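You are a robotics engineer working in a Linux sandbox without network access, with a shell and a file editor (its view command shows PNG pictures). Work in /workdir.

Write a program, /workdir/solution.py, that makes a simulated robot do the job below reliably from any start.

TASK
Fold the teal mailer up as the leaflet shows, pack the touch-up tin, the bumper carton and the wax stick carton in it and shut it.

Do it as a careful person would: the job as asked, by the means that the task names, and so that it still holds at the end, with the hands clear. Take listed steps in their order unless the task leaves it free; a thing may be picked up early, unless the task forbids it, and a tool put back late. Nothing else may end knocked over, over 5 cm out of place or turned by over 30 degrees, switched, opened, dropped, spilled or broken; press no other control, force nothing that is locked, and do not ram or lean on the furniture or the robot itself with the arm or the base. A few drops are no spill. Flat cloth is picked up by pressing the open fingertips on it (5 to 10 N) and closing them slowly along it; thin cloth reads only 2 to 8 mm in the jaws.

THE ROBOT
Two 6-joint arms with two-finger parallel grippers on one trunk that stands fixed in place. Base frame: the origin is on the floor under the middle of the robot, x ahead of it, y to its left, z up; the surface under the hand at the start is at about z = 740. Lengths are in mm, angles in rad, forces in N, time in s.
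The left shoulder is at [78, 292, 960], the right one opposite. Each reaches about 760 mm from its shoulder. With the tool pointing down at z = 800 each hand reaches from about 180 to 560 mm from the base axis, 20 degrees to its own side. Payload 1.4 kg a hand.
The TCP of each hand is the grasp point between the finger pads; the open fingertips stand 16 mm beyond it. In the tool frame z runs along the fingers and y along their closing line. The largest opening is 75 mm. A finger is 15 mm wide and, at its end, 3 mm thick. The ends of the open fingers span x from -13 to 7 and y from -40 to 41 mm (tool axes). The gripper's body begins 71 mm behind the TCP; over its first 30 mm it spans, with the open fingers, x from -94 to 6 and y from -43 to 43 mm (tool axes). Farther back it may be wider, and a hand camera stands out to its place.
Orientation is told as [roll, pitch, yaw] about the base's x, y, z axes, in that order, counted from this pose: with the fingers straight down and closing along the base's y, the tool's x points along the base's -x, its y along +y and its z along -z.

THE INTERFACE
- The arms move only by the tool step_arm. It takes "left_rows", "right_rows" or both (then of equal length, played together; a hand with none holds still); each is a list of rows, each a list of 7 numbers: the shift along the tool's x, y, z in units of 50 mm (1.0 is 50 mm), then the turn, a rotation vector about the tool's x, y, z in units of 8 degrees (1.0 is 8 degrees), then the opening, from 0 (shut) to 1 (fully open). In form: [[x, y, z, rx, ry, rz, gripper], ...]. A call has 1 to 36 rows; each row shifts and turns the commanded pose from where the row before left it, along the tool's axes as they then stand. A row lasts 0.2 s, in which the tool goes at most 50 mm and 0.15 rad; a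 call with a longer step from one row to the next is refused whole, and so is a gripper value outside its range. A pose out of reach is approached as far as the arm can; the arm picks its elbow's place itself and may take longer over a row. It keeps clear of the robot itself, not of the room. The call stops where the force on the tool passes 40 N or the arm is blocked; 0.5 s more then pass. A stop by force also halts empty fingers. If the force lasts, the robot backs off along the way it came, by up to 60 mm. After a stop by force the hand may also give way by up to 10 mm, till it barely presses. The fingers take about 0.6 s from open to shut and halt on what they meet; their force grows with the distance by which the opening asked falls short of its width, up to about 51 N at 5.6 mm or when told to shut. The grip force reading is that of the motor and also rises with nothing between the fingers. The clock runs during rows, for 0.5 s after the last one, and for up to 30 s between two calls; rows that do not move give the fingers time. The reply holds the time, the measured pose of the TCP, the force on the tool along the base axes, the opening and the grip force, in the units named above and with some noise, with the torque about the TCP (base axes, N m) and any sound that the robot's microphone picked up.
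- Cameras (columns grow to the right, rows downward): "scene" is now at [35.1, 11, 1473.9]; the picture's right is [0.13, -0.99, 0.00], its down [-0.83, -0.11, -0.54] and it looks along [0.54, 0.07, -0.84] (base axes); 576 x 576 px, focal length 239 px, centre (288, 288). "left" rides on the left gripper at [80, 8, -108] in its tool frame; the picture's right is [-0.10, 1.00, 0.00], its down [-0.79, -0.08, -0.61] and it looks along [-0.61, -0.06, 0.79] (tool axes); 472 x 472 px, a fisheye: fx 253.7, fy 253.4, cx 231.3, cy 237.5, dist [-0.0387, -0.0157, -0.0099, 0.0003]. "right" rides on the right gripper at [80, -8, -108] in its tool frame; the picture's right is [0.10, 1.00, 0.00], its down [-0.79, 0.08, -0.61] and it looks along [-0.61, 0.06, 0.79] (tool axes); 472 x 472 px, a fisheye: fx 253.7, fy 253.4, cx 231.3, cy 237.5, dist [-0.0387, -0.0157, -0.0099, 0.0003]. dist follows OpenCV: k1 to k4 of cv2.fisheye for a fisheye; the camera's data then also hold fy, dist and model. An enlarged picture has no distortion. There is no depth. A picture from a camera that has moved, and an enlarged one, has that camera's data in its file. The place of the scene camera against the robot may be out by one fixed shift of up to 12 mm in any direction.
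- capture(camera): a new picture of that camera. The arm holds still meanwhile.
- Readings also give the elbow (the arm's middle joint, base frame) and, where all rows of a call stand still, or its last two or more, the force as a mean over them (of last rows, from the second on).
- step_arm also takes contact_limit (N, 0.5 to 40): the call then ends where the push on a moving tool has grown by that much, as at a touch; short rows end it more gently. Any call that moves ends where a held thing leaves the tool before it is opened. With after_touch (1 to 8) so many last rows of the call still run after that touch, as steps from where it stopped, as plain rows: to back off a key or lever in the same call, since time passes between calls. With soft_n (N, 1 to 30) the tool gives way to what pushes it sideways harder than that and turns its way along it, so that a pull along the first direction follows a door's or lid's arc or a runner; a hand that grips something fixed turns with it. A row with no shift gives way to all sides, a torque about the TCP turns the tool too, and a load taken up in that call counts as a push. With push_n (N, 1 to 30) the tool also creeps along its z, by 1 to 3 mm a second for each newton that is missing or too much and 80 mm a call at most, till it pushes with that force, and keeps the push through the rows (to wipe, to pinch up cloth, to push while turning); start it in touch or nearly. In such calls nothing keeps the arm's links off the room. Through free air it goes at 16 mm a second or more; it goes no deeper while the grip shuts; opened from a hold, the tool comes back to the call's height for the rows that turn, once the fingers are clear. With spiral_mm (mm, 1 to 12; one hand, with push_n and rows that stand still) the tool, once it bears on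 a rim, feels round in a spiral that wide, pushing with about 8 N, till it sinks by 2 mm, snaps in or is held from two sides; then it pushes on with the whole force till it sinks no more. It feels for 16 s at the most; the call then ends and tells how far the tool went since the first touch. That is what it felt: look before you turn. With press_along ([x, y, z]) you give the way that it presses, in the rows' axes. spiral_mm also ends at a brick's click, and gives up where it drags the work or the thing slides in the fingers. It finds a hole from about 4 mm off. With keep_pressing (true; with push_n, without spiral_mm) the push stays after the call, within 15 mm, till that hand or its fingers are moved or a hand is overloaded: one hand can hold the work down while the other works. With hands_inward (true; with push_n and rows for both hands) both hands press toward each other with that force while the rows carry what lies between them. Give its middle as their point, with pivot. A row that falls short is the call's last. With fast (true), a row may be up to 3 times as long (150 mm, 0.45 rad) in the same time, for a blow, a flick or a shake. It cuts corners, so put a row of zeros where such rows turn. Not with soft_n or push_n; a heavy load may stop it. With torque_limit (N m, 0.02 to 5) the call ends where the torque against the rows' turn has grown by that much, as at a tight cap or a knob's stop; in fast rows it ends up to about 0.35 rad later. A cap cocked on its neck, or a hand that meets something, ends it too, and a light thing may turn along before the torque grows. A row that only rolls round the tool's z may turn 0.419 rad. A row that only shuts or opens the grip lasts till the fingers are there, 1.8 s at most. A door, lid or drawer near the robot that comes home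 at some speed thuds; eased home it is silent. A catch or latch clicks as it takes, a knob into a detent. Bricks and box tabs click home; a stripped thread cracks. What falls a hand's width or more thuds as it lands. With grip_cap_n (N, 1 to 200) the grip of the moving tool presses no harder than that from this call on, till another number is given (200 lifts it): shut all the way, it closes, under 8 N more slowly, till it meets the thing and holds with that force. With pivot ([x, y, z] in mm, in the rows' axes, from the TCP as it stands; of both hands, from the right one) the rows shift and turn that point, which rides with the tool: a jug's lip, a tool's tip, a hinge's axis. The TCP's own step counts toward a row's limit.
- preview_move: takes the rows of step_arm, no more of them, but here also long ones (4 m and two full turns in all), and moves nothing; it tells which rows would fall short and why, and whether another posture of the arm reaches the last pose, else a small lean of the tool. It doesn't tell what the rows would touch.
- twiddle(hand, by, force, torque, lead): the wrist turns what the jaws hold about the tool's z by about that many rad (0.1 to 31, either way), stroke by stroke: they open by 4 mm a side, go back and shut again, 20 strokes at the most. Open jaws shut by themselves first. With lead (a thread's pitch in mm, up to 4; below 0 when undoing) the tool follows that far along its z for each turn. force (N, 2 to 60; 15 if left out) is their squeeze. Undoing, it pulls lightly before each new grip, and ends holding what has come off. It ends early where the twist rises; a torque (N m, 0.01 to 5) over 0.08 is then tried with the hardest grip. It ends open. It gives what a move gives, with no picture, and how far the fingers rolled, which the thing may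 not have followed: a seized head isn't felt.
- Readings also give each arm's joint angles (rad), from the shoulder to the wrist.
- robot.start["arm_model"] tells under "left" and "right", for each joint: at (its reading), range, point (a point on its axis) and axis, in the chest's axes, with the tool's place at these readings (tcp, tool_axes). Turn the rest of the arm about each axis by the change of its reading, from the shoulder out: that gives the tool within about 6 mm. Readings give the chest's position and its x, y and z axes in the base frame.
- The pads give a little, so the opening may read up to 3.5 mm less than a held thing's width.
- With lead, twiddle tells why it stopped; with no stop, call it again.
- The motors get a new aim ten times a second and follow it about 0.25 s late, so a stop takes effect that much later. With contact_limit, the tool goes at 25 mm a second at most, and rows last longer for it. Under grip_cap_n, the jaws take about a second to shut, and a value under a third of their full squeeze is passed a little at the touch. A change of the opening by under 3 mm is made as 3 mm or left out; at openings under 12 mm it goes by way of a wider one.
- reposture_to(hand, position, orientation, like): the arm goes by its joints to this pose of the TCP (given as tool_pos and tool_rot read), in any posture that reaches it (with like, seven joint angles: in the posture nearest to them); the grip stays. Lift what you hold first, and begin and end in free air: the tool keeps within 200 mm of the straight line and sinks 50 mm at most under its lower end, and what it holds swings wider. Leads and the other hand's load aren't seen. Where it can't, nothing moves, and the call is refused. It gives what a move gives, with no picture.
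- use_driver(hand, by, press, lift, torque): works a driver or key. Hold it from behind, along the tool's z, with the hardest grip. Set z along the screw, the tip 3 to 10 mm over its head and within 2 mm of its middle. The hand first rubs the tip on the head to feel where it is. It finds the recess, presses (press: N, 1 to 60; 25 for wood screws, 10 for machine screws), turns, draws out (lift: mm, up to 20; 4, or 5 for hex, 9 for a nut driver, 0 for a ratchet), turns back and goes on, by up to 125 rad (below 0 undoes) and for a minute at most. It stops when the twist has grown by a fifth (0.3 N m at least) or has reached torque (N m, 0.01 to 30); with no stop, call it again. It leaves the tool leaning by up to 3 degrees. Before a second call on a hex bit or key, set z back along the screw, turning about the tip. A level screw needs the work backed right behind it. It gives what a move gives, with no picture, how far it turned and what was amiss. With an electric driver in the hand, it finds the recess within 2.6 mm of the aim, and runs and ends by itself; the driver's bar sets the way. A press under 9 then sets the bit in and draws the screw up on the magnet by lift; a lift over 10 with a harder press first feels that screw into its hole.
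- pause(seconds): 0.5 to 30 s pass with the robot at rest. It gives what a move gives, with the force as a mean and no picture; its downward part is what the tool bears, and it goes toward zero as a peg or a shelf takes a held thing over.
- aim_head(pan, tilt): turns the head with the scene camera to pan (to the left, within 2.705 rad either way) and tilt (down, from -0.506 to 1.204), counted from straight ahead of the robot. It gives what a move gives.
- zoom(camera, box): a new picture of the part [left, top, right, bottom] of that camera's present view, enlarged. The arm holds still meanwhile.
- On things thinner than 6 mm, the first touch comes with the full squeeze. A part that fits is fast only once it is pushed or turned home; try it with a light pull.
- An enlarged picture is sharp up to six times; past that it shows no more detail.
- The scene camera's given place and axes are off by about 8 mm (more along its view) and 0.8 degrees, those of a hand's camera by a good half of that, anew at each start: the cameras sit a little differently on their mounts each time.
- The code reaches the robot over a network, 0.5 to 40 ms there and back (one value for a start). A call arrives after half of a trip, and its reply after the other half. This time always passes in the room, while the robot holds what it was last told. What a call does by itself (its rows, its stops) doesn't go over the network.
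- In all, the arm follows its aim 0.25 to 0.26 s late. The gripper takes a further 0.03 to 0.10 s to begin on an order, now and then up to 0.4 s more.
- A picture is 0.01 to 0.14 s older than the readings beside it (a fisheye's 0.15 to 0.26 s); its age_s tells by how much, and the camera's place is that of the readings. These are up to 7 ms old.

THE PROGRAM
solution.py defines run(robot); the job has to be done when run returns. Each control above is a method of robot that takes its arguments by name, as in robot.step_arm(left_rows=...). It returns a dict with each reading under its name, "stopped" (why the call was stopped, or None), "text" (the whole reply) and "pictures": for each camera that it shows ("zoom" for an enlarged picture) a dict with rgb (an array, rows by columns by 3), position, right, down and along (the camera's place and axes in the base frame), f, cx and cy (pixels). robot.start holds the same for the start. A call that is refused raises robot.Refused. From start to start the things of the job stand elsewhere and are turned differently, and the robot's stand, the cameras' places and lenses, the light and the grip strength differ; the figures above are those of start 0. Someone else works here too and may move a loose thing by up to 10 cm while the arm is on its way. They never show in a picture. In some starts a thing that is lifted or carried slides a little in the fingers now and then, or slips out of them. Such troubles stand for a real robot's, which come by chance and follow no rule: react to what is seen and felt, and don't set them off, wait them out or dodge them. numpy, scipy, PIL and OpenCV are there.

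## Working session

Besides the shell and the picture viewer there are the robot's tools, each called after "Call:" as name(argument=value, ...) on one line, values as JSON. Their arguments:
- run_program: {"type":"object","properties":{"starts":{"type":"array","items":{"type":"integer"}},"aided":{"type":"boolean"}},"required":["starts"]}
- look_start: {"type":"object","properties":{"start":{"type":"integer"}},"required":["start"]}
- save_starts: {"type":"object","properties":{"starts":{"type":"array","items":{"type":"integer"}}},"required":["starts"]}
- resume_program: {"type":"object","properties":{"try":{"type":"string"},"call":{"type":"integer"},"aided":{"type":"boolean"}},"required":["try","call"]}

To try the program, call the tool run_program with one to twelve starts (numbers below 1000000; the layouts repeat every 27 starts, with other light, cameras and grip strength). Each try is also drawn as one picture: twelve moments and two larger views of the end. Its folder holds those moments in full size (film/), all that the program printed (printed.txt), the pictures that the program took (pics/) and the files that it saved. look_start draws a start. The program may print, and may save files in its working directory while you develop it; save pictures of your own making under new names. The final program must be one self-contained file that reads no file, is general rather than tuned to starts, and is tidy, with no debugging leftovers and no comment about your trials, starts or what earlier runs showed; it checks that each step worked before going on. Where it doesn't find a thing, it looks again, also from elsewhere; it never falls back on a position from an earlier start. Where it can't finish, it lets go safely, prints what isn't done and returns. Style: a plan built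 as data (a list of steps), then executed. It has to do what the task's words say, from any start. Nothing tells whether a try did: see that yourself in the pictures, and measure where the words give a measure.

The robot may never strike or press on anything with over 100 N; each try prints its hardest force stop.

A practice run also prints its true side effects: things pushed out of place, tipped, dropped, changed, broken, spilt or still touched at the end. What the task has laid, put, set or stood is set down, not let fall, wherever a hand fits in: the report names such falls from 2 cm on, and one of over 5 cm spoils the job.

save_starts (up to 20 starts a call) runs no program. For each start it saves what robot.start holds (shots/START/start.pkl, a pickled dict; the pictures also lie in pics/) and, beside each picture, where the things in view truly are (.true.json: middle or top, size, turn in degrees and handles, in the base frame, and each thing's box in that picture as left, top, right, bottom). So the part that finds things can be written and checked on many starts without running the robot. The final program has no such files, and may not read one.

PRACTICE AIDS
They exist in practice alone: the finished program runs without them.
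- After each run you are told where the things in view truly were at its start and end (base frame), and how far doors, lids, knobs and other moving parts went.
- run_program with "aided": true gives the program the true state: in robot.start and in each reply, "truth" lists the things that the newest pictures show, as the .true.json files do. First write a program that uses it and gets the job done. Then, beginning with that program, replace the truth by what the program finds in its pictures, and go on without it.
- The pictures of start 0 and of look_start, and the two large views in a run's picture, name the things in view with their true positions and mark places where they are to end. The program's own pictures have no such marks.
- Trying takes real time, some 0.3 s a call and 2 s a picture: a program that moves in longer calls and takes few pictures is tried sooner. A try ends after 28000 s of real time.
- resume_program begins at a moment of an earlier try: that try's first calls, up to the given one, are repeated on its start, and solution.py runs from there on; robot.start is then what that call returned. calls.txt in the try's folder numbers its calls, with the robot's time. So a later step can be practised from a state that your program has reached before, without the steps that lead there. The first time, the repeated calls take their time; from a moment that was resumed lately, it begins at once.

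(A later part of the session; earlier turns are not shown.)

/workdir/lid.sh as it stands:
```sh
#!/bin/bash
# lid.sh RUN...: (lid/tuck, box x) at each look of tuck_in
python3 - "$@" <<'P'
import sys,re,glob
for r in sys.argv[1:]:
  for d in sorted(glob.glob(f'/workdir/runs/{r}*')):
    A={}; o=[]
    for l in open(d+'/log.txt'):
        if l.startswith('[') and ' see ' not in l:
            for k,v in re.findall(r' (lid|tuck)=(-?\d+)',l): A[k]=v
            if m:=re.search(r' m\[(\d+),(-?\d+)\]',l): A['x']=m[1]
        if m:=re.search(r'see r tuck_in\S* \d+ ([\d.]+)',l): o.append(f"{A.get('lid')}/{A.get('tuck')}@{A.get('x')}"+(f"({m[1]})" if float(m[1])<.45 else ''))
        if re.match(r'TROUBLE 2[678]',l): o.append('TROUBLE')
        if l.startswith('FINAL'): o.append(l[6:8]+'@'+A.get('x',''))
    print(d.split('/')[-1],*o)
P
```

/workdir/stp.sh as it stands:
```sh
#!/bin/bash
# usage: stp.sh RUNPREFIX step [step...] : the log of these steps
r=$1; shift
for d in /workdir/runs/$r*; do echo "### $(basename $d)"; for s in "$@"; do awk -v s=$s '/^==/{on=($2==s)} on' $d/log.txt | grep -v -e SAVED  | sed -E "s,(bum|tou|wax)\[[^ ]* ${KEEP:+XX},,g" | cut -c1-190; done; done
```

```bash
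cd /workdir && cat src/6_things.py
```

```text
# ---- Looking over the table ----

def survey(bot, attempt):
    """Looks over the table from the head; each further attempt holds the arms elsewhere and turns the head."""
    bot.go('both', (ASIDE, Way((330, 300, 330), aim(270, 45, 90)))[attempt % 2], frame=DESK, settle=3)
    if attempt:
        bot.take(bot.robot.aim_head(pan=(0, -.3, .3)[attempt % 3], tilt=1))
    return bot.head_view(vec(450, 0, TABLE), 220 if attempt else 190)


def loose_creases(bot):
    """The creases of the parts that have been worked on, unless a latched side wall holds them fast."""
    return [name for name in CREASES
            if name not in bot.fast() and any(abs(bot.angles[other]) > 1 for other in CREASES if hangs_on(other, name))]


def locate_mailer(bot, disturbed):
    """Finds the mailer from the head and then from both hands; gives the head's view."""
    for attempt in range(3):
        head = survey(bot, attempt)
        rough = search(head, bot.angles, bot.mailer, 200, 180 if lies_flat(bot) else 60)
        if rough is None:
            continue
        bot.place(bot.mailer if bot.mailer is not None and close(bot.mailer, rough, 30, 8) else rough)
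        x, y = np.clip(bot.mailer[0, 3] - 70, 260, 380), bot.mailer[1, 3]
        bot.move({hand: [Way((max(200 - SIDE[hand] * y, 140), x, 180), aim(320, 8, 140), OPEN)] for hand in HANDS},
                 frame=DESK, settle=3)
        loose = dict.fromkeys(loose_creases(bot) if disturbed else (), 6)
        for creases in ([], list(loose)):
            views = {hand: bot.view(hand) for hand in HANDS}
            bot.angles = rescan([head, *views.values()], bot.mailer, bot.angles, creases)
            found = [bot.observe(hand, view, loose, start=search(view, bot.angles, bot.mailer, 80, 15))
                     for hand, view in views.items()]
            bot.align_head(head)
        if all(found):
            return head
    raise Trouble('the mailer is not to be seen')


def locate(bot, disturbed=False):
    """Finds the mailer, the leaflet and the things, wherever they are."""
    view = locate_mailer(bot, disturbed)
    if bot.near_limit is None:
        reach = apply(bot.mailer, OUTLINE)[:, 0]
        bot.near_limit, bot.far_limit = reach.min(), max(find_leaflet(view) or 0, reach.max() + 10)
    bot.items = {}
    if len(bot.latched) == 2 and bot.angles['lid'] < 15 and bot.angles['tuck'] < 15:
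        look_into_box(bot)
    for attempt in range(1, 4):
        missing = SIZES.keys() - bot.packed - bot.items.keys()
        bot.items.update({name: X for name in missing if (X := find_item(view, name)) is not None})
        if missing <= bot.items.keys():
            break
        view = survey(bot, attempt)


# ---- Sliding the blank ----

SHOULDER = {hand: vec(60, -300 * SIDE[hand]) for hand in HANDS}
SIDE_SPOTS = [(u, v) for u in (200, 220) for v in (-25, 0, 25)]
FLAT_SPOTS = ([(u, v) for u in (40, 85, 130, 160, 200, 225) for v in (-30, 0, 30)] + [(120, 185), (125, 90), (125, -85)] +
              [(u, v) for u in (30, 70) for v in (-95, 90, 150, 200, 260)])
WELL_ON_CARD = cv2.erode(AREAS.max(0), np.ones((17, 17))) > 0


def lies_flat(bot):
    return bot.angles['back'] < 8 and bot.angles['front'] < 8


def route(bot, goal):
    """The poses through which the blank slides to a goal without touching the leaflet."""
    start = bot.mailer
    count = math.ceil(max(norm(goal[:2, 3] - start[:2, 3]) / 20, abs(wrap(yaw_of(goal) - yaw_of(start))) / 5, 2))
    poses = [blend(start, goal, t) for t in np.linspace(0, 1, count + 1)]
    for X in poses[1:-1] if lies_flat(bot) else ():
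        X[0, 3] -= max(apply(X, OUTLINE)[:, 0].max() - bot.far_limit + 10, 0)
    return poses


def drag_spots(bot, poses):
    """Two points of the card on which the hands can bear all along the way, even if they slip; None if there are none."""
    spots = np.array([(u * side, v, 0) for side in (1, -1) for u, v in (FLAT_SPOTS if lies_flat(bot) else SIDE_SPOTS)])
    tracks = np.array([apply(X, spots) for X in poses])
    slipped = spots + .3 * (tracks[-1] - tracks[0]) @ poses[-1][:3, :3]
    usable = WELL_ON_CARD[cell(slipped)] & (tracks[..., 0] > np.clip(bot.near_limit + 10, 270, 315)).all(0)
    cost = {}
    for hand in HANDS:
        reach = norm(tracks[..., :2] - SHOULDER[hand], axis=2)
        cost[hand] = np.where(usable & ((reach > 230) & (reach < 460)).all(0),
                              norm(tracks[..., :2] - (370, -150 * SIDE[hand]), axis=2).max(0), np.inf)
    apart = (tracks[:, :, None, 1] - tracks[:, None, :, 1]).min(0) > 260
    total = np.where(apart, cost['left'][:, None] + cost['right'], np.inf)
    return dict(zip(HANDS, spots[list(np.unravel_index(total.argmin(), total.shape))])) if total.min() < np.inf else None


def drag(bot, poses, spots):
    """Two fingertips bear on the card and slide it through some poses."""
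    def point(hand, X):
        return apply(inv(DESK) @ X, spots[hand]) * mirror(hand)

    def way(hand, X, height, force=(0, 0, 0), step=25):
        lean = 15 if bot.angles['back'] > 60 else 0  # away from the wings of an upright lid
        return Way(point(hand, X) + (0, 0, height), aim(315, lean, 180), 0, force, step=step)

    def pull(hand, X, Y):
        shift = point(hand, Y) - point(hand, X)
        return 2.5 * shift / max(norm(shift), 2) + press

    def move(path, settle=2):
        bot.move({hand: path(hand) for hand in HANDS}, frame=DESK, settle=settle)

    press, end = vec(0, 0, -6), poses[-1]
    move(lambda h: [way(h, bot.mailer, 70), way(h, bot.mailer, 35)])
    for hand in HANDS:
        bot.look(hand)
    move(lambda h: [way(h, bot.mailer, 8, step=10), way(h, bot.mailer, 2, press, 3)], settle=1)
    move(lambda h: [way(h, Y, 2, pull(h, X, Y), 8) for X, Y in itertools.pairwise(poses)])
    forces = {hand: pull(hand, *poses[-2:]) for hand in HANDS}
    for _ in range(4):
        lag = {hand: -bot.miss(hand, DESK) * (1, 1, 0) for hand in HANDS}
        if max(map(norm, lag.values())) < 3.5:
            break
        forces = {hand: np.clip(forces[hand] + .15 * lag[hand], -6, 6) for hand in HANDS}
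        move(lambda h: [way(h, end, 2, forces[h])])
    move(lambda h: [way(h, end, 2, press), way(h, end, 3), way(h, end, 12), way(h, end, 70)])
    bot.mailer, view = end, bot.view('left')
    travel = np.mean([norm(point(hand, end) - point(hand, poses[0])) for hand in HANDS])
    bot.observe('left', view, moved=3 + travel / 8, start=search(view, bot.angles, end, 80, 15))
    bot.look('right')


def slide_to(bot, goal):
    """Brings the blank to a place, in short hauls."""
    bot.site = goal
    for haul in range(16):
        if close(bot.mailer, goal, 7 + haul / 2, 2 + haul / 4):
            return
        poses = route(bot, goal)[:7]
        while (spots := drag_spots(bot, poses)) is None:
            if len(poses) < 3:
                raise Trouble('the hands find no hold on the card')
            poses.pop()
        drag(bot, poses, spots)
    raise Trouble('the card does not follow the fingers')


# ---- Moving the tin and the cartons ----

WORK_ZONE = np.array([(x, y * side) for side in (1, -1) for x, y in ((150, 385), (440, 385), (560, 215), (640, 110))])
Grasp = namedtuple('Grasp', 'hand name frame lean')
PACK_LEAN = 31


def intrusion(point, zones):
    """How far a thing at this point comes into the room round any of the zones."""
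    hulls = [cv2.convexHull(zone[:, :2].astype(np.float32)) for zone in zones]
    return max([cv2.pointPolygonTest(hull, (float(point[0]), float(point[1])), True) + 60 for hull in hulls] + [0])


def hand_for(bot, name):
    return 'left' if bot.items[name][1, 3] > (-60 if name == 'tin' else 60) else 'right'


def bearing(hand, point):
    return math.atan2(*(point[:2] - SHOULDER[hand])[::-1]) / DEG


def facing(point, azimuth):
    """A frame on the table whose v axis has this azimuth."""
    return flat(*point[:2], azimuth - 90)


def item_way(height, lean, gap=None, back=0, camera=270, **more):
    """A hand over the thing at a frame's origin, leaning along the frame's v axis."""
    return Way((0, 4 - back, height), aim(camera, lean, 90), gap, **more)


def fits(bot, hand, frame, lean, height=5, camera=270):
    """Whether a hand can come down at a frame, clear of the robot and of the standing mailer."""
    for z in (height, 75):
        corners = bot.arms[hand].parts_at(item_way(z, lean, back=z / 4, camera=camera), frame)
        if corners is None or not lies_flat(bot) and (
                np.abs(apply(inv(bot.mailer), corners) - (0, 20, 150)) < (175, 100, 180)).all(1).any():
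            return False
    return True


def grasp_for(bot, name, leans=(30, 15, 0, 42, -15)):
    """A way to take a thing by its width, or None."""
    hand, X = hand_for(bot, name), bot.items[name]
    radial = bearing(hand, X[:2, 3])
    turns = (0, 25, -25, 50, -50) if name == 'tin' else sorted(wrap(yaw_of(X) - radial + vec(0, 180)), key=abs)
    grasps = (Grasp(hand, name, facing(X[:2, 3], radial + t), lean) for lean in leans for t in turns if abs(t) < 105)
    return next((grasp for grasp in grasps if fits(bot, hand, grasp.frame, grasp.lean)), None)


def glance(bot, hand, name, frame, way):
    """Looks at a thing from over the place where it was last seen; false if it has moved from there."""
    bot.go(hand, way, frame=frame, settle=3)
    before, found = bot.items[name], find_item(bot.view(hand), name, bot.items[name])
    if found is None:
        raise Trouble(f'the {name} is gone from its place')
    bot.items[name] = found
    return norm(found[:2, 3] - before[:2, 3]) < 35


def check_grip(bot):
    hand, name, _, _ = bot.carried
    if not 12 < bot.arms[hand].gap < SIZES[name][1] + 6:
        bot.carried = None
        raise Trouble(f'the {name} is not in the fingers')


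def pick(bot, grasp):
    """Takes a thing and lifts it a little; false if it does not lie as the grasp supposes."""
    hand, name, frame, lean = grasp
    bot.go(hand, item_way(130, lean, OPEN, 50), frame=frame, settle=0)
    for height in (75, 38):
        stayed = glance(bot, hand, name, frame, item_way(height, lean, OPEN, height / 4))
        twist = 0 if name == 'tin' else (yaw_of(bot.items[name]) - yaw_of(frame)) % 180 - 90
        if not stayed or abs(twist) > 20:
            return False
        frame = flat(*bot.items[name][:2, 3], yaw_of(frame) + twist)
    bot.go(hand, item_way(30, lean, min(SIZES[name][1] + 26, OPEN), step=10), item_way(5, lean, step=8),
           frame=frame, settle=2, trim=1)
    bot.go(hand, item_way(5, lean, 0), frame=frame, settle=7, grip_cap_n=25)
    bot.carried = grasp._replace(frame=frame)
    bot.go(hand, item_way(45, lean, step=10), frame=frame, settle=2)
    check_grip(bot)
    return True


def set_down(bot, frame):
    """Sets the carried thing on the table."""
    hand, name, _, lean = bot.carried
    bot.go(hand, item_way(45, lean, step=18), frame=frame, settle=0)
    check_grip(bot)
    bot.go(hand, item_way(4, lean, step=6), frame=frame, settle=2)
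    bot.go(hand, item_way(4, lean, min(SIZES[name][1] + 20, OPEN)), frame=frame, settle=3, grip_cap_n=200)
    bot.carried, bot.items[name] = None, frame @ pose(turn('z', 90))
    bot.go(hand, item_way(40, lean, back=10, step=12), frame=frame, settle=0)


def free_spot(bot, hand, name, zones, lean, towed=False):
    """The nearest place on the table that is out of the way and within reach."""
    start, others = bot.items[name][:2, 3], [X[:2, 3] for other, X in bot.items.items() if other != name]
    zones = zones + [apply(bot.mailer, OUTLINE)]

    def cost(spot):
        room = min([norm(start + (spot - start) * t - other) * (1 if t == 1 else 1.4 if towed else 9)
                    for other in others for t in sweep(0, 1, 4)], default=999)
        stretch = max(norm(spot - SHOULDER[hand]) - (460 if towed else 520), 0)
        return norm(spot - start) + 20 * intrusion(spot, zones) + 40 * max(110 - room, 0) + (25 if towed else 3) * stretch

    spots = [vec(x, -SIDE[hand] * y) for x in range(370, int(min(bot.far_limit - 65, 600)), 20) for y in range(260, 461, 20)]
    for spot in sorted(spots, key=cost):
        if fits(bot, hand, frame := facing(spot, bearing(hand, spot)), lean):
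            return frame
    raise Trouble(f'there is no free place for the {name}')


def rub(bot, hand, top, start, end, ways):
    """A fingertip comes down on a thing of height `top` and slides it from one frame to another.

    `ways` gives the hand's waypoint at the start and at the end, for a height and further options.
    """
    first, last = ways
    shift = end[:3, 3] - start[:3, 3]
    pull = 2 * shift / max(norm(shift), 1) + (0, 0, -6)
    bot.go(hand, first(top + 15), first(top + 5, step=5), first(top, force=(0, 0, -6), step=2), frame=start, settle=2)
    bot.go(hand, first(top, force=pull @ start[:3, :3] * mirror(hand)), frame=start, settle=0)
    bot.go(hand, last(top, force=pull @ end[:3, :3] * mirror(hand), step=10), last(top + 1), last(top + 25), frame=end)


def tow(bot, hand, name, zones):
    """Draws a thing that is too far off for a grasp nearer, under a fingertip. The camera stands aside to clear the table."""
    def leaning(angle):
        return lambda height, back=4, **more: item_way(height, angle, 0, back, camera=0, **more)

    top, azimuth = SIZES[name][2], bearing(hand, bot.items[name][:2, 3])
    frame, spot = facing(bot.items[name][:2, 3], azimuth), free_spot(bot, hand, name, zones, 30, towed=True)
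    far = leaning(next((a for a in (30, 40, 48) if fits(bot, hand, frame, a, top, camera=0)), 55))
    bot.go(hand, far(140, 110), frame=frame, settle=0)
    while not glance(bot, hand, name, frame, far(90, 60)):
        frame = facing(bot.items[name][:2, 3], azimuth)
    frame = facing(bot.items[name][:2, 3], azimuth)
    rub(bot, hand, top, frame, spot, (far, leaning(30)))
    bot.items[name] = spot @ inv(frame) @ bot.items[name]
    return spot


def put_aside(bot, name, zones):
    """Moves a thing to a free place outside the zones."""
    hand, grasp = hand_for(bot, name), grasp_for(bot, name)
    if grasp is None:
        spot, lean = tow(bot, hand, name, zones), 30
    else:
        spot, lean = free_spot(bot, hand, name, zones, grasp.lean), grasp.lean
        if not pick(bot, grasp):
            return
        set_down(bot, spot)
    glance(bot, hand, name, spot, item_way(75, lean, OPEN, 19))
    bot.go(hand, item_way(130, lean, back=50), frame=spot, settle=0)


def clear(bot, zones, fetch=False):
    """Moves whatever lies in the zones out of them and, with `fetch`, brings near what is out of reach."""
    for moves in range(9):
        depth = {name: intrusion(X[:2, 3], zones) for name, X in bot.items.items()}
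        names = [name for name in depth if depth[name] > 15 or fetch and grasp_for(bot, name) is None]
        if not names:
            return locate(bot) if moves else None
        name = max(names, key=depth.get)
        bot.go(OTHER[hand_for(bot, name)], ASIDE, frame=DESK, settle=0)
        put_aside(bot, name, zones + [WORK_ZONE])
    raise Trouble(f'the {name} stays in the way')


def square_up(bot):
    """Lays the flat blank square to the robot, between the table's edge and the leaflet, and clears the room round it."""
    goal = flat(max(min(np.clip(bot.near_limit + 28, 305, 328), bot.far_limit - 322), 285), 0, -90)
    clear(bot, [apply(X, OUTLINE) for X in route(bot, goal)[1:]])
    slide_to(bot, goal)
    clear(bot, [WORK_ZONE], fetch=True)


def make_space(bot):
    """Slides the blank away from the robot, now that its lid is off the table."""
    slide_to(bot, flat(np.clip(bot.far_limit - 205, 400, 406), 0, -90))


# ---- Packing ----

BERTHS = {'tin': (-51, 12), 'wax stick carton': (63, 12), 'bumper carton': (12, 0)}  # u in the box, and the hand's roll


def look_into_box(bot):
    """Notes which things lie in the box, and gives the points of them that show."""
    view = bot.head_view(apply(bot.mailer, (0, 0, 40)), 60)
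    bot.align_head(view)
    found = {name: points for name in SIZES if (points := find_in_box(view, bot.mailer, name)) is not None}
    bot.packed = set(found)
    return found


def put_in(bot, name):
    """Sets a thing down on the floor of the box; the hand rolls away from the nearer side wall."""
    for _ in range(5):
        if name not in bot.items:
            raise Trouble(f'the {name} is not to be seen')
        grasp = grasp_for(bot, name, (PACK_LEAN,))
        if grasp is None:
            put_aside(bot, name, [])
        elif pick(bot, grasp):
            break
    else:
        raise Trouble(f'the {name} cannot be taken')
    hand, width = grasp.hand, SIZES[name][1]
    u, roll = BERTHS[name][0] * SIDE[hand], BERTHS[name][1]
    level = aim(270, PACK_LEAN, 90)
    R, (c, s) = turn('y', -np.sign(u) * roll) @ level, cos_sin(roll)

    def way(height, gap=None, step=25):
        return Way((u - np.sign(u) * height * s / c, 7, 6 + width / 2 * s + height), R, gap, step=step)

    bot.go(hand, Way((215, -20, 45), level, step=18), settle=0)
    check_grip(bot)
    bot.go(hand, Way((190, -20, 100), level), Way((.7 * u, 0, 100), R, step=18), settle=3)
    check_grip(bot)
    bot.look(hand)
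    bot.go(hand, way(80), way(28, step=10), trim=1)
    bot.go(hand, way(0, step=6), settle=2)
    bot.go(hand, way(0, width + 9), settle=3, grip_cap_n=200)
    bot.carried = None
    del bot.items[name]
    bot.go(hand, way(30, step=10), way(90), READY, settle=2)


def pack(bot, name):
    """Puts a thing into the box and sees that it leaves room along the side walls for the lid's wings."""
    change_hold(bot, None)
    if name not in bot.packed:
        put_in(bot, name)
    for _ in range(3):
        points = look_into_box(bot).get(name)
        if points is None:
            raise Trouble(f'the {name} is not in the box')
        excess = max(points[:, 0].max() - 84, 0) + min(points[:, 0].min() + 84, 0)
        if abs(excess) < 4:
            return
        hand, (u, v) = 'right' if excess > 0 else 'left', points.mean(0)
        start, end = (bot.mailer @ pose(p=(x, v, 0)) for x in (u, u - excess - 4 * np.sign(excess)))

        def way(height, **more):
            return Way((0, 0, height), turn('y', -12) @ aim(270, PACK_LEAN, 90), 0, **more)

        bot.go(hand, way(110), frame=start)
        rub(bot, hand, SIZES[name][2] + 2 * HALF_CARD, start, end, (way, way))
        bot.go(hand, way(110), frame=end)
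        bot.go(hand, READY)
```

```bash
cd /workdir && cat src/7_plan.py dev.py ed.py
```

```text
# ---- The plan ----

Step = namedtuple('Step', 'stage name hold work done')


def bent(least, *creases):
    return lambda bot: all(bot.angles[name] >= least for name in creases)


def pressed(wall):
    """A wall that has been pressed hard enough stands nearly upright, and the table has bent its ears back."""
    return lambda bot: bot.angles[wall] >= 60 and bot.angles[f'right {wall} ear'] < -30


def edge_up(hand, panel, least):
    return lambda bot: edge_height(bot, hand, panel) >= least


def at_site(bot):
    return close(bot.mailer, bot.site, 25, 8)


def either(*checks):
    return lambda bot: any(check(bot) for check in checks)


def side_steps(hand, hold):
    stage = f'{hand} side'
    return [Step(stage, f'lift the {hand} side off the table', hold, (lift_edge, hand, 'inner', 15, 49, 24),
                 either(edge_up(hand, 'inner', 13), bent(15, f'{hand} outer'))),
            Step(stage, f'roll the {hand} side wall and latch it', hold, (roll_side, hand), lambda bot: hand in bot.latched)]


ON_WING = Anchor('left', (105, 186), aim(270, 15, 90), 50)
ON_BASE = Anchor('left', (60, 0), aim(0, 27, 134), 0)
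ON_FRONT = Anchor('left', (10, -72), aim(0, 24, 158), 0, force=20, approach=110)
ON_SIDE = Anchor('left', (210, 0), aim(270), 50)
ON_SIDE_HARD = Anchor('left', (174, 2), aim(0, 35, 180), 70, force=26, approach=110)
BETWEEN_WALLS = {hand: Anchor(hand, (50, 0), aim(0, 26, 180), 30, spread=OPEN) for hand in HANDS}
IN_BOX = {hand: Anchor(hand, (u, -18), aim(0, 17, 172), 0, approach=110) for hand, u in (('left', 55), ('right', 60))}
ON_TUCK = {hand: LidHold(hand) for hand in HANDS}
LIFT_LEFT, ROLL_LEFT = side_steps('left', IN_BOX['right'])

PLAN = [
    Step('blank', 'find the mailer and the things', None, (locate,), lambda bot: bot.near_limit is not None),
    Step('blank', 'lay the blank square', None, (square_up,), lambda bot: bot.site is not None and at_site(bot)),
    Step('blank', 'lift a wing off the table', ON_WING, (lift_edge, 'right', 'wing', 20, 50), edge_up('right', 'wing', 19)),
    Step('blank', 'raise the back wall', ON_BASE, (raise_back, 'right'), bent(35, 'back')),
    Step('walls', 'slide the blank forward', None, (make_space,), at_site),
    Step('walls', 'raise the front wall', ON_FRONT, (raise_front, 'right'), bent(15, 'front')),
    Step('walls', 'crease the back wall', ON_SIDE, (crease_back, 'right'), pressed('back')),
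    Step('walls', 'lean the lid back', ON_SIDE, (push_wing, 'right', 25, {'back': 72, 'wing': 20}),
         lambda bot: bot.angles['back'] < 88),
    Step('walls', 'crease the front wall', ON_SIDE_HARD, (crease_front, 'right'), pressed('front')),
    *[Step('left side', f'fold the {hand} {ear} in', BETWEEN_WALLS[OTHER[hand]], (fold_flap, hand, ear),
           bent(70, f'{hand} {ear}')) for hand in ('right', 'left') for ear in ('back ear', 'front ear')],
    LIFT_LEFT,
    Step('left side', 'stand the back wall upright', IN_BOX['right'], (straighten, 'left', 'back'), bent(84, 'back')),
    Step('left side', 'stand the front wall upright', IN_BOX['right'], (straighten, 'left', 'front'), bent(84, 'front')),
    ROLL_LEFT,
    Step('right side', 'push the right wing out of the way', IN_BOX['left'],
         (push_wing, 'right', 45, {'wing': -32, 'lid': -6}), lambda bot: bot.angles['right wing'] < 15),
    *side_steps('right', IN_BOX['left']),
    Step('packing', 'find the things', None, (locate,), lambda bot: len(bot.items) + len(bot.packed) == len(SIZES)),
    *[Step('packing', f'pack the {name}', None, (pack, name), lambda bot, name=name: name in bot.packed) for name in BERTHS],
    *[Step('lid', f'fold the {hand} wing in', ON_TUCK[OTHER[hand]], (fold_flap, hand, 'wing'), bent(75, f'{hand} wing'))
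      for hand in HANDS],
    Step('lid', 'bend the tuck flap', ON_TUCK['left'], (bend_tuck, 'left'), bent(60, 'tuck')),
    Step('lid', 'tuck the flap in', None, (tuck_in, 'right'), tucked_in),
    Step('lid', 'press the lid shut', None, (press_home, 'right'), bent(85, 'lid')),
]
TRIES = 4


def perform(bot, step):
    if step.hold is not bot.hold:
        change_hold(bot, step.hold)
    work, *arguments = step.work
    work(bot, *arguments)
    if not step.done(bot):
        raise Trouble('it does not look right')


def withdraw(bot, hand):
    """Opens a pinch, and draws a hand that is low back along its fingers."""
    arm = bot.arms[hand]
    tip = inv(DESK) @ arm.now @ pose(p=TIP)
    at, R = tip[:3, 3] * mirror(hand), mirror(hand)[:, None] * tip[:3, :3] * (1, SIDE[hand], 1)
    if arm.gap > .5 and not (bot.carried and bot.carried.hand == hand):
        bot.go(hand, Way(at, R, arm.gap + 16 if arm.gap < 30 else OPEN), frame=DESK, settle=3, grip_cap_n=200)
    if at[2] < 260:
        bot.go(hand, Way(at - 40 * R[:, 2], R, step=8), Way(at - 110 * R[:, 2], R, step=15), frame=DESK)


def let_go(bot):
    """Frees both hands, the holding one last, and sets what is carried back where it came from."""
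    holder, bot.hold = bot.hold and bot.hold.hand, None
    for hand in sorted(HANDS, key=lambda h: h == holder):
        with contextlib.suppress(Trouble, bot.robot.Refused):
            withdraw(bot, hand)
    if bot.carried:
        hand, _, frame, lean = bot.carried
        with contextlib.suppress(Trouble, bot.robot.Refused):
            bot.go(hand, item_way(130, lean), frame=frame)
            set_down(bot, frame)
            withdraw(bot, hand)
    for hand in HANDS:
        with contextlib.suppress(Trouble, bot.robot.Refused):
            bot.go(hand, ASIDE, frame=DESK)
        with contextlib.suppress(bot.robot.Refused):
            bot.reposture(hand, ASIDE, DESK)


def recover(bot):
    """Lets go, looks at everything afresh and restores the room to work in."""
    let_go(bot)
    locate(bot, disturbed=bot.site is not None)
    if bot.site is not None and not bot.latched and not lies_flat(bot):
        clear(bot, [WORK_ZONE])
        if all(bot.angle(hand, 'outer') + bot.angle(hand, 'inner') < 25 for hand in HANDS):
            slide_to(bot, bot.site)
    change_hold(bot, None)
    if bot.angles['tuck'] > 15 or bot.angles['lid'] > 15 and len(bot.latched) == 2:
        look_at_lid(bot, 'right')


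def execute(bot, plan):
    """Works through the plan and gives the steps that are left undone.

    After trouble it goes back to the beginning of that stage, and passes over the steps whose checks still hold.
    """
    index, reached, failures, troubled = 0, -1, Counter(), False
    while index < len(plan):
        step = plan[index]
        try:
            if troubled:
                recover(bot)
                index, troubled = next(i for i, other in enumerate(plan) if other.stage == step.stage), False
                continue
            if index > reached or not step.done(bot):
                reached = max(reached, index)
                perform(bot, step)
            index += 1
        except (Trouble, bot.robot.Refused) as trouble:
            print(f'Trouble in the step "{step.name}": {trouble}.')
            failures[step.name] += 1
            troubled = True
            if failures[step.name] == TRIES:
                return plan[index:]
    return []


def run(robot):
    bot = Bot(robot)
    try:
        undone = execute(bot, PLAN)
    finally:
        let_go(bot)
    print('Not done: ' + '; '.join(step.name for step in undone) + '.' if undone else 'The mailer is packed and shut.')


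# ======== development wrapper ========
import sys, pickle, traceback
from PIL import Image
np.set_printoptions(precision=1,suppress=True,linewidth=170,legacy='1.25')
_log=open('log.txt','w'); _trace=[]; DEV=dict(n=0,truth=[],tang={},told={},tM=None,f=0)
def log(*a): _log.write(' '.join(str(x) for x in a)+'\n'); _log.flush()
def abbr(k): return ''.join(w[0] for w in k.split()) if ' ' in k else k
def short(name): return name.replace('teal mailer ','').replace('wall top','top').replace(' wall','').replace('lid wing','wing').replace(' flap','')
class Spy:
    def __init__(s,r): s._r=r; s.start=r.start; s.Refused=r.Refused; s.note(r.start)
    def note(s,r):
        DEV['r']=r; t=DEV['truth']=r.get('truth',DEV['truth']); DEV['tang'].update({short(x['name']):x['now'] for x in t if 'now' in x})
        for x in t:
            if x['name']=='teal mailer': DEV['tM']=flat(*x['centre'][:2],x['yaw']); DEV['tilt']=x.get('tilt')
            if x['name'][:3] in('tou','bum','wax'): DEV['tang'][x['name'][:3]]=f"{[int(c) for c in x['centre']]}{x['yaw']:.0f}"+(f"t{x['tilt']}" if x.get('tilt') else '')
    def __getattr__(s,k):
        def call(**a):
            r=getattr(s._r,k)(**a); DEV['n']+=1; s.note(r)
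            odd=[k[:60]+':'+str(v)[:110] for k,v in r.items() if not('times;' in k or k.startswith(('taken','left_','right_','chest','head','left joints','right joints','stop')) or k in('text','clock','pictures','truth'))]
            if r.get('stopped') or odd: log('!!',DEV['n'],(r.get('stopped') or '').replace('; the commanded pose is now the measured one','')[:500].replace('the force on the tool passed its limit at 40 N','FORCE'),*odd)
            return r
        return call
def caller():
    f=sys._getframe(2)
    while f.f_code.co_name in('go','braced','move','firmly','<lambda>','look','<listcomp>','_w'): f=f.f_back
    return f'{f.f_code.co_name}:{f.f_lineno-f.f_code.co_firstlineno}'
def news():
    Z,last=DEV['tang'],DEV['told']; o=[]; M=DEV['tM']
    if M is not None: Z['m']=f"{M[:2,3].astype(int).tolist()}{yaw_of(M):.0f}"+(f"t{DEV['tilt']}" if DEV.get('tilt') else '')
    for k,x in sorted(Z.items()):
        if (x!=last.get(k)) if isinstance(x,str) else abs(x-last.get(k,0))>=1: o.append(f'{k}{x}'.replace(' ','') if isinstance(x,str) else f'{abbr(k)}={x:.0f}'); last[k]=x
    return ' '.join(o)
def wrapped(owner,name):
    def deco(new):
        old=getattr(owner,name) if owner else globals()[name]
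        def _w(*a,**k): return new(old,*a,**k)
        setattr(owner,name,_w) if owner else globals().__setitem__(name,_w)
    return deco
@wrapped(Bot,'move')
def _(old,b,paths,**k):
    who=caller()
    try: old(b,paths,**k)
    finally:
        hs=[h for h in paths if len(paths)==1 or not b.hold or h!=b.hold.hand]; F=b.mailer if b.mailer is not None and k.get('frame') is None else DESK
        log(f"[{DEV['n']}]",who,news(),*[f"| {h[0]} {np.round(apply(inv(F)@b.arms[h].now,b.arms[h].tip)*mirror(h)).astype(int).tolist()} e{np.round(b.miss(h,F)).astype(int).tolist()} g{b.arms[h].gap:.0f}".replace(', ',',') for h in hs],*([f"off{b.arms[b.hold.hand].off_centre():.0f}"] if isinstance(b.hold,Anchor) and b.hold.gap>=50 and b.arms[b.hold.hand].load[2]<-15 else []),*[f"F{h[0]}{f:.0f}" for h in HANDS if (f:=norm(DEV['r'].get(h+'_wrist_force',0)))>DEV.get('fmin',29)])
        _trace.append(dict(n=DEV['n'],M=DEV['tM'] if DEV['tM'] is not None else b.mailer,ang={k:x for k,x in (DEV['tang'] or b.angles).items() if k in PANELS},q={h:(a.q,a.gap,a.chain.bias,a.chain.shift) for h,a in b.arms.items()}))
@wrapped(None,'best_fit')
def _(old,*a): DEV['fit']=old(*a); return DEV['fit']
def overlay(v,G,ang):
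    im=(255*(v.rgb/255)**.75).astype(np.uint8); im[~v.free]=im[~v.free]*.8; r=v.rim(panel_poses(G,ang)); d,ok=v.match(r.pixels,r.normals,3)
    for p,g,o in zip(r.pixels,ok&(abs(d)<1.3),v.usable(r.pixels)):
        if o: cv2.circle(im,tuple(p.astype(int)),1,(255,255,0) if g else (255,0,0),-1)
    return im
@wrapped(Bot,'observe')
def _(old,b,h,v,*a,**k):
    who=caller(); before=b.where(h); M=b.mailer; ang=dict(b.angles); ok=old(b,h,v,*a,**k); f=DEV['fit']; n=DEV['n']
    im=overlay(v,f.pose,f.angles); cv2.putText(im,f'{n} {h[0]} {who}',(3,16),0,.55,(255,255,255),1); Image.fromarray(im).save(f'v{n:03d}.jpg',quality=88)
    log(f'[{n}] see',h[0],who,f.matched.total(),round(agreement(f),2),'' if ok else 'REJECTED',b.where(h)-before,*([f"{abbr(c)}:{b.angles[c]:.0f}/{x:.0f}" for c,x in DEV['tang'].items() if c in PANELS and (abs(b.angles[c]-x)>3 or who.startswith('straigh') and c in('front','back') or who.startswith(('tuck_in','straddle','look_at')) and c in('lid','tuck','back'))] if DEV['tang'] else [f"{abbr(c)}~{x:.0f}" for c,x in b.angles.items() if abs(ang[c]-x)>2]))
    return ok
@wrapped(None,'find_item')
def _(old,v,name,near=None):
    X=old(v,name,near); im=v.rgb.copy(); l,w,h=SIZES[name]; DEV['f']+=1
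    if X is not None: cv2.polylines(im,[cv2.convexHull(v.pixels(apply(X,cuboid((-l/2,l/2),(-w/2,w/2),(0,h)))).astype(np.int32))],True,(0,255,0))
    Image.fromarray(im).save(f"f{DEV['n']:03d}{name[0]}.jpg",quality=92); log(f"[{DEV['n']}] find",name[:3],X is not None and (X[:2,3],round(yaw_of(X))),DEV['tang'].get(name[:3].replace('tin','tou'),'')); return X
@wrapped(None,'find_in_box')
def _(old,v,M,name):
    P=old(v,M,name); Image.fromarray(v.rgb).save(f"f{DEV['n']:03d}.jpg",quality=92); log(f"[{DEV['n']}] inbox",name[:3],P is not None and (len(P),P.min(0),P.max(0))); return P
@wrapped(None,'rescan')
def _(old,views,M,ang,cs):
    r=old(views,M,ang,cs)
    if cs: log('rescan',*[f"{abbr(c)}:{ang[c]:.0f}>{r[c]:.0f}/{DEV['tang'].get(c,np.nan):.0f}" for c in cs if abs(r[c]-ang[c])>2 or abs(r[c]-DEV['tang'].get(c,r[c]))>4])
    return r
@wrapped(None,'recover')
def _(old,b): log('RECOVER'); old(b); log('recovered',*[f"{abbr(c)}:{b.angles[c]:.0f}/{x:.0f}" for c,x in DEV['tang'].items() if c in PANELS and abs(b.angles[c]-x)>4])
@wrapped(Bot,'look')
def _(old,b,h,loose=(),*a,**k):
    old(b,h,loose,*a,**k)
    if sys._getframe(2).f_code.co_name=='fold_flap':
        pickle.dump((DEV['view'],b.mailer,dict(b.angles),dict(DEV['tang']),h,dict(loose)),open(f"flap{DEV['n']}.pkl",'wb'))
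@wrapped(Bot,'view')
def _(old,b,h):
    v=old(b,h); DEV['view']=(dict(rgb=v.rgb,dist=v.dist,f=v.focal[0],fy=v.focal[1],cx=v.centre[0],cy=v.centre[1]),v.pose,sum(b.arms[OTHER[h]].parts(),[]),b.arms[h].parts()[0]); return v
HOLDS=[s.hold for s in PLAN]
class Done(Exception): pass
@wrapped(None,'perform')
def _(old,b,step):
    i=PLAN.index(step); log('==',i,step.name)
    try: old(b,step)
    except Trouble as e:
        log('TROUBLE',i,e)
        if UPTO<99: raise Done()
        raise
    finally: pickle.dump(_trace,open('trace.pkl','wb'))
    if i in SHAKE: SHAKE.remove(i); raise Trouble('shake')
    d=dict(vars(b),robot=None,hold=b.hold and HOLDS.index(b.hold),arms={h:dict(vars(a),chain=vars(a.chain),motors=vars(a.motors)) for h,a in b.arms.items()})
    pickle.dump((d,DEV['n'],DEV['tang']),open(f'{i}.ck','wb')); log('SAVED',i,DEV['n'])
    if i==UPTO: raise Done()
def load(robot,path):
    b=Bot.__new__(Bot); d,DEV['n'],DEV['tang']=pickle.load(open(path,'rb')); vars(b).update(d); b.robot=robot; b.arms={}; b.hold=None if d['hold'] is None else HOLDS[d['hold']]
    b.angles.update(b.fast())
    for h,v in d['arms'].items():
        a=b.arms[h]=Arm.__new__(Arm); vars(a).update(v)
        for k in('chain','motors'): c=Chain.__new__(Chain); vars(c).update(v[k]); setattr(a,k,c)
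    return b
@wrapped(None,'run')
def _(old,robot):
    robot=Spy(robot)
    try:
        b=load(robot,FROM) if FROM else Bot(robot); first=int(FROM.split('/')[-1][:-3])+1 if FROM else 0
        undone=execute(b,PLAN[first:]); let_go(b)
        log('FINAL','UNDONE '+undone[0].name if undone else 'ok',f"lid~{b.angles['lid']:.0f}",*[f'{abbr(k)}={x:.0f}' for k,x in sorted(DEV['tang'].items()) if k.split()[-1] in('lid','tuck','wing','top')])
    except Done: pass
    except Exception: log('CRASH',traceback.format_exc()[-900:])
import sys
def sub(f,a,b,n=1):
    p='/workdir/src/'+[x for x in __import__('os').listdir('/workdir/src') if x.startswith(str(f))][0]; s=open(p).read()
    if s.count(a)!=n: print('!!! MISMATCH',f,s.count(a),a[:70]); return
    open(p,'w').write(s.replace(a,b))
def fn(f,name,new):
    """replace a top-level def/class (or method if name starts with 4 spaces)"""
    import re,os
    p='/workdir/src/'+[x for x in os.listdir('/workdir/src') if x.startswith(str(f))][0]; s=open(p).read()
    ind=' '*(len(name)-len(name.lstrip())); m=re.search(r'^'+ind+r'(def|class) '+name.strip()+r'\b.*?(?=\n+'+(r' {0,4}' if ind else '')+r'[^\s)]|\n*\Z)',s,re.S|re.M)
    if not m: print('!!! NO',name); return
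    open(p,'w').write(s[:m.start()]+new.strip('\n')+s[m.end():])
```

```bash
cd /workdir && ./lid.sh 127 122 && ./stp.sh 127_start73 26 27 28 | head -150
```

```text
127_start62 2/88@434 8/107@434 9/115@434 22/115@434 35/115@434 48/115@434 62/111@439 ok@433
127_start65 3/86@426 8/107@426 10/114@426 22/114@426 35/114@426 47/114@426 60/113@430 66/107@436 ok@431
127_start73 2/91@426 7/112@426 19/115@426 31/115@427 45/115@431 62/108@436 59/107@446 57/107@461 56/104@480(0.21) TROUBLE 36/76@474 48/86@491 59/84@501(0.2) TROUBLE 37/77@496 50/88@514 56/88@524(0.39) 72/79@533(0.35) TROUBLE 47/73@533 58/78@552(0.37) TROUBLE 47/75@561 61/79@581(0.35) 63/78@590(0.32) 64/74@599(0.33) 64/75@609(0.37) 70/72@613(0.36) TROUBLE UN@614
127_start78 3/86@412 6/108@412 17/114@412 29/114@412 41/114@413 52/114@415 66/106@421 ok@415
127_start81 2/88@411 6/112@411 17/115@411 29/115@411 42/115@413 62/107@422 71/103@432 ok@429
127_start82 4/84@414 9/109@414 12/114@414 25/114@414 38/117@416 49/117@418(0.36) 65/106@423 ok@416
122_start73 2/85@419 8/110@419 19/114@419 32/114@419 45/114@419 60/110@424 67/106@433 ok@427
122_start74 3/86@418 7/106@418 10/115@418 23/115@418 36/115@420 48/115@425 63/106@437 72/103@440 ok@435
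122_start75 3/83@412 7/109@412 8/115@412 21/115@412 35/115@412 47/115@414 65/106@424 ok@419
122_start76 3/84@410 8/108@411 9/115@411 22/115@411 34/115@411 47/115@412 64/107@419 ok@412
122_start77 4/81@395 11/104@395 12/114@396 26/114@396 41/114@400 53/114@409 67/106@419 ok@415
122_start78 2/87@424 8/107@424 10/115@425 23/115@425 33/115@425 45/115@429 59/115@431(0.32) ok@429
122_start79 3/83@415 8/111@415 20/115@415 32/115@415 44/115@417 57/111@422 66/106@429 ok@423
122_start80 2/85@416 8/107@416 9/115@416 21/115@416 34/115@416 46/115@416 62/112@419 ok@413
### 127_start73
== 26 bend the tuck flap
[530] bend_tuck:6 lid=6 m[418,1]-92 tuck=13 | l [52,39,194] e[2,-11,0] g2
[531] bend_tuck:6 m[418,1]-91t3 tuck=38 | l [52,41,192] e[2,-4,0] g2
[532] bend_tuck:6 m[419,0]-91t4 tuck=62 | l [52,43,187] e[2,1,0] g2
[533] bend_tuck:6 lid=4 m[420,0]-91t3 tuck=83 | l [53,40,183] e[3,0,1] g2
[534] straddle:3 | r [-3,8,223] e[-3,-1,-4] g65
[535] see r _:2 111 0.96  [ 1.  -1.  -0.8]
[538] straddle:6 lid=2 m[420,-1]-91t2 | r [-1,12,189] e[-1,0,-1] g60
[539] straddle:7  | r [0,13,189] e[0,1,2] g57
[540] straddle:8  | r [0,14,188] e[0,2,4] g57
[541] bend_tuck:10 m[426,-1]-91 tuck=90 | l [50,44,186] e[0,1,5] g28
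[543] bend_tuck:12 lw=94 tuck=91 | l [231,-30,189] e[1,0,-1] g28
== 27 tuck the flap in
[544] see r tuck_in:10 140 0.95  [-0.9 -5.1  0.1] back:89/89 lid:3/3 tuck:91/91
[545] tuck_in:23 lid=6 tuck=107 | r [1,5,167] e[1,0,-7] g54
[546] tuck_in:23 | r [-1,4,166] e[-1,-1,-4] g54
[547] tuck_in:23 lid=7 tuck=108 | r [-1,1,164] e[-1,-4,-1] g51
[548] tuck_in:23 back=90 tuck=110 | r [-1,0,162] e[-1,-5,1] g48
[549] tuck_in:23 tuck=112 | r [-1,0,160] e[-1,-5,0] g48
[550] see r tuck_in:10 138 0.93  [ 1.3  0.8 -0.1] back:89/90 lid:8/8 tuck:110/112
[551] tuck_in:23 lid=10 tuck=113 | r [1,-7,155] e[1,-3,1] g48
[552] tuck_in:23 lid=12 tuck=115 | r [0,-10,150] e[0,-1,0] g48
[553] tuck_in:23 lid=16 | r [0,-15,146] e[0,-1,1] g48
[554] tuck_in:23 lid=19 | r [0,-19,142] e[0,0,2] g48
[555] see r tuck_in:10 150 0.88  [ 1.5  1.  -0.4] back:89/91 lid:20/19 tuck:114/115
[556] tuck_in:23 lid=20 | r [1,-20,140] e[1,0,1] g48
[557] tuck_in:23 lid=24 | r [1,-24,135] e[1,0,1] g48
[558] tuck_in:23 lid=28 | r [1,-28,129] e[1,0,1] g48
[559] tuck_in:23 lid=31 m[427,0]-91 | r [0,-30,125] e[0,2,2] g49
[560] see r tuck_in:10 155 0.93  [ 2.2 -1.7 -0.1] back:89/91 lid:32/31 tuck:113/115
[561] tuck_in:23 lid=33 m[429,2]-91 | r [0,-32,121] e[0,1,0] g49
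[562] tuck_in:23 lid=37 m[430,2]-91 | r [-1,-35,115] e[-1,1,0] g49
[563] tuck_in:23 lid=41 | r [-1,-38,108] e[-1,1,0] g49
[564] tuck_in:23 lid=45 m[431,2]-91 | r [-1,-40,102] e[-1,1,0] g49
[565] see r tuck_in:10 128 0.81  [ 1.5 -2.  -0.5] back:89/91 lid:45/45 tuck:114/115
[566] tuck_in:23 lid=47 m[432,3]-91 | r [0,-42,97] e[0,0,-2] g49
[567] tuck_in:23 lid=48 m[435,4]-91 | r [-2,-40,95] e[-2,4,1] g49
[568] tuck_in:23 lid=53 m[436,4]-92 tuck=114 | r [-3,-42,89] e[-3,3,2] g49
[569] tuck_in:23 lid=62 m[436,4]-91 tuck=108 | r [-2,-46,78] e[-2,0,-2] g49
[570] see r tuck_in:10 204 0.65  [ 2.1 -5.5  2. ] back:89/91 lid:62/62 tuck:100/108
[571] tuck_in:23 m[437,4]-91 tuck=106 | r [1,-51,79] e[1,1,-3] g52
[572] tuck_in:23 m[438,4]-91 | r [2,-48,80] e[2,0,-4] g51
[573] tuck_in:23 lid=61 m[440,5]-91 tuck=108 | r [1,-46,83] e[1,-1,-5] g48
[574] tuck_in:23 lid=59 m[446,5]-91 tuck=107 | r [0,-41,87] e[0,0,-3] g48
[575] tuck_in:23  | r [0,-40,89] e[0,1,-4] g48
[576] see r tuck_in:10 207 0.68  [  0.8 -11.9  -1.8] back:89/91 lid:58/58 tuck:106/107
[577] tuck_in:23 lid=57 m[455,8]-92 | r [-4,-43,89] e[-4,4,3] g48
[578] tuck_in:23 m[456,8]-92 | r [-3,-42,89] e[-3,2,2] g48
[579] tuck_in:23 m[457,8]-92 | r [-3,-41,89] e[-3,0,0] g48
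[580] tuck_in:23 m[461,7]-91 | r [-1,-37,89] e[-1,1,-1] g48
[581] tuck_in:23  | r [0,-37,91] e[0,1,-2] g48
[582] see r tuck_in:10 201 0.61  [ -0.2 -13.9   0.6] back:89/91 lid:54/56 tuck:108/107
[583] tuck_in:23 lid=56 m[468,6]-91 tuck=106 | r [0,-44,91] e[0,0,0] g48
[584] tuck_in:23 m[470,6]-91 | r [0,-42,91] e[0,-1,0] g48
[585] tuck_in:23 m[473,6]-91 tuck=104 | r [1,-39,92] e[1,-1,0] g48
[586] tuck_in:23 m[479,6]-91 | r [0,-34,92] e[0,1,0] g48
[587] tuck_in:23 m[480,6]-91 | r [0,-34,92] e[0,1,0] g48
[588] see r tuck_in:10 62 0.21 REJECTED [0. 0. 0.] back:89/91 lid:52/56 tuck:121/103
TROUBLE 27 the tuck flap has slipped from the fingers
RECOVER
[589] withdraw:6  | l [230,389,192] e[0,0,0] g44
[590] withdraw:8 tuck=103 | l [285,387,286] e[-1,-3,1] g44
[591] withdraw:6 lid=54 m[481,6]-91 tuck=96 | r [-4,431,105] e[0,0,-1] g75
[592] withdraw:8 lid=34 m[468,1]-95 tuck=68 | r [48,374,180] e[-1,-1,-4] g75
[593] let_go:14  | l [431,210,210] e[1,0,0] g44
[595] let_go:14  | r [431,208,207] e[1,-2,-3] g75
[597] survey:2  | l [431,211,210] e[1,1,0] g44 | r [430,208,208] e[0,-2,-2] g75
[600] locate_mailer:9  | l [204,373,178] e[-1,-2,-2] g75 | r [194,372,178] e[-1,-3,-2] g75
[602] see l locate_mailer:15 188 0.86  [ -0.3 -20.1   0.9] tuck:121/68
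[602] see r locate_mailer:15 189 0.94  [0.1 9.8 1.5] tuck:119/68
rescan tuck:119>96/68
[604] see l locate_mailer:15 197 0.91  [-0.7 -1.6  0.6] tuck:96/68
[604] see r locate_mailer:15 190 0.93  [-0.3  1.9  1. ] tuck:96/68
[605] look_at_lid:2  | r [176,-44,150] e[1,1,0] g50
rescan
[607] see r _:2 262 0.77  [-1.6 -1.   0.7]
recovered
== 27 tuck the flap in
[608] straddle:3  | r [-1,-55,191] e[-1,-1,0] g66
[609] see r _:2 132 0.77  [ 2.   0.6 -1.2]
[612] straddle:6  | r [-1,-54,155] e[-1,-2,-1] g60
[613] straddle:7 lid=36 tuck=74 | r [2,-52,147] e[2,0,-6] g56
[614] straddle:8 m[474,0]-96 tuck=76 | r [2,-42,147] e[2,9,-3] g56
[615] see r tuck_in:10 113 0.7  [-1.3 -5.9  0.7] back:89/91 lid:36/36 tuck:72/76
[616] tuck_in:23 lid=38 m[486,-1]-92 tuck=79 | r [5,-37,142] e[5,13,1] g56
[617] tuck_in:23 lid=39 tuck=85 | r [4,-37,136] e[4,11,1] g56
[618] tuck_in:23 lid=43 m[489,-2]-92 tuck=88 | r [4,-38,127] e[4,7,-2] g56
[619] tuck_in:23 lid=47 m[490,-2]-92 | r [4,-40,121] e[4,2,-3] g53
[620] tuck_in:23 lid=48 m[491,-2]-92 tuck=86 | r [2,-44,117] e[2,-2,-5] g53
[621] see r tuck_in:10 108 0.48  [-2.  -6.3  0.3] back:89/91 lid:47/48 tuck:92/86
[622] tuck_in:23 lid=50 m[495,-2]-93 tuck=88 | r [-2,-47,113] e[-2,4,4] g53
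[623] tuck_in:23 m[499,-2]-95 tuck=87 | r [-4,-45,111] e[-4,4,6] g53
[624] tuck_in:23 lid=57 m[500,-2]-95 tuck=84 | r [-1,-49,99] e[-1,-3,-3] g50
[625] tuck_in:23 lid=59 | r [0,-48,97] e[0,-5,-3] g50
[626] tuck_in:23 m[501,-2]-95 | r [0,-47,96] e[0,-4,-3] g50
[627] see r tuck_in:10 57 0.2 REJECTED [0. 0. 0.] back:89/91 lid:50/59 tuck:110/84
TROUBLE 27 the tuck flap has slipped from the fingers
RECOVER
[628] withdraw:6  | l [202,372,180] e[-1,-1,-1] g75
[629] withdraw:8 | l [215,364,290] e[0,0,1] g75
[630] withdraw:6 lid=57 m[502,-2]-95 | r [-1,438,110] e[-2,0,0] g75
[631] withdraw:8 lid=35 m[488,-6]-99 tuck=68 | r [54,383,189] e[0,1,1] g75
[632] let_go:14  | l [431,209,209] e[1,-1,-1] g75
[634] let_go:14  | r [429,210,208] e[-1,0,-2] g75
[636] survey:2  | l [431,210,209] e[1,0,-1] g75 | r [429,210,209] e[-1,0,-1] g75
[639] locate_mailer:9  | l [196,379,180] e[-3,-1,0] g75 | r [200,380,180] e[-2,0,0] g75
[641] see l locate_mailer:15 229 0.87  [ -5.4 -27.1   0.2] tuck:122/68
[641] see r locate_mailer:15 202 0.96  [1.  9.1 0.5] tuck:120/68
rescan tuck:120>96/68
[643] see l locate_mailer:15 223 0.86  [-0.1 -1.2 -0. ] tuck:96/68
[643] see r locate_mailer:15 215 0.96  [0.  1.7 0.1]
[644] look_at_lid:2  | r [175,-46,149] e[0,-1,-1] g50
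rescan
[646] see r _:2 271 0.79  [-2.  -1.5 -0. ]
recovered
== 27 tuck the flap in
[647] straddle:3  | r [-3,-55,191] e[-3,-1,0] g66
[648] see r _:2 125 0.73  [ 2.5  0.5 -1.1] tuck:64/68
[651] straddle:6  | r [0,-53,158] e[0,0,0] g60
[652] straddle:7 tuck=72 | r [3,-49,153] e[3,3,-1] g56
[653] straddle:8 lid=37 m[496,-7]-97 tuck=77 | r [6,-41,144] e[6,11,-7] g56
[654] see r tuck_in:10 206 0.74  [-3.9 -8.6  0.2] back:89/91 lid:38/37 tuck:72/77
[655] tuck_in:23 lid=42 m[510,-9]-92 tuck=81 | r [9,-39,134] e[9,14,-2] g56
[656] tuck_in:23 m[512,-8]-92 tuck=82 | r [6,-37,133] e[6,14,4] g56
[657] tuck_in:23 lid=44 tuck=88 | r [6,-37,124] e[6,11,1] g56
[658] tuck_in:23 lid=50 m[514,-8]-92 | r [5,-40,114] e[5,5,-5] g53
[659] tuck_in:23  | r [2,-44,113] e[2,1,-5] g53
[660] see r tuck_in:10 129 0.51  [-0.9 -3.2  0.2] back:89/91 lid:44/50 tuck:98/88
[661] tuck_in:23 lid=53 m[515,-8]-92 | r [0,-48,108] e[0,-2,-2] g53
[662] tuck_in:23 lid=51 m[519,-7]-93 | r [-2,-44,109] e[-2,0,2] g50
[663] tuck_in:23 lid=53 m[520,-6]-93 | r [-3,-44,105] e[-3,-3,1] g50
[664] tuck_in:23 lid=56 m[522,-6]-93 | r [-1,-41,102] e[-1,-3,0] g47
[665] tuck_in:23 m[524,-6]-93 | r [-2,-40,103] e[-2,-1,2] g47
[666] see r tuck_in:10 86 0.39  [ 1.3 -5.   0.1] back:89/91 lid:48/55 tuck:113/88
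[667] tuck_in:23 lid=59 m[530,-8]-93 | r [-1,-40,95] e[-1,1,1] g47
[668] tuck_in:23 lid=61 | r [-1,-40,91] e[-1,2,3] g47
[669] tuck_in:23 lid=66 m[532,-8]-93 tuck=84 | r [0,-41,83] e[0,2,1] g47
[670] tuck_in:23 lid=72 m[533,-8]-93 tuck=79 | r [1,-43,75] e[1,0,-1] g47
[671] see r tuck_in:10 111 0.35  [-0.1 -5.5  1.7] back:89/91 lid:64/72 tuck:101/79
[672] tuck_in:26 lid=74 tuck=68 | r [-1,-4,96] e[-1,2,0] g70
== 27 tuck the flap in
[702] straddle:3  | r [-1,-73,168] e[-1,-3,-1] g64
[703] see r _:2 168 0.76  [ 2.7  0.6 -0.6] tuck:62/68
[704] straddle:6  | r [0,-68,136] e[0,0,1] g60
[705] straddle:7 lid=47 tuck=72 | r [2,-64,128] e[2,3,-4] g56
[706] straddle:8 m[533,-17]-91 tuck=73 | r [7,-53,130] e[7,13,1] g56
[707] see r tuck_in:10 225 0.68  [-5.  -8.3 -0.7] back:89/91 lid:48/47 tuck:66/73
[708] tuck_in:23 m[542,-17]-89 tuck=74 | r [5,-50,128] e[5,15,7] g56
[709] tuck_in:23 lid=54 m[544,-17]-88 tuck=77 | r [6,-53,115] e[6,10,0] g56
```

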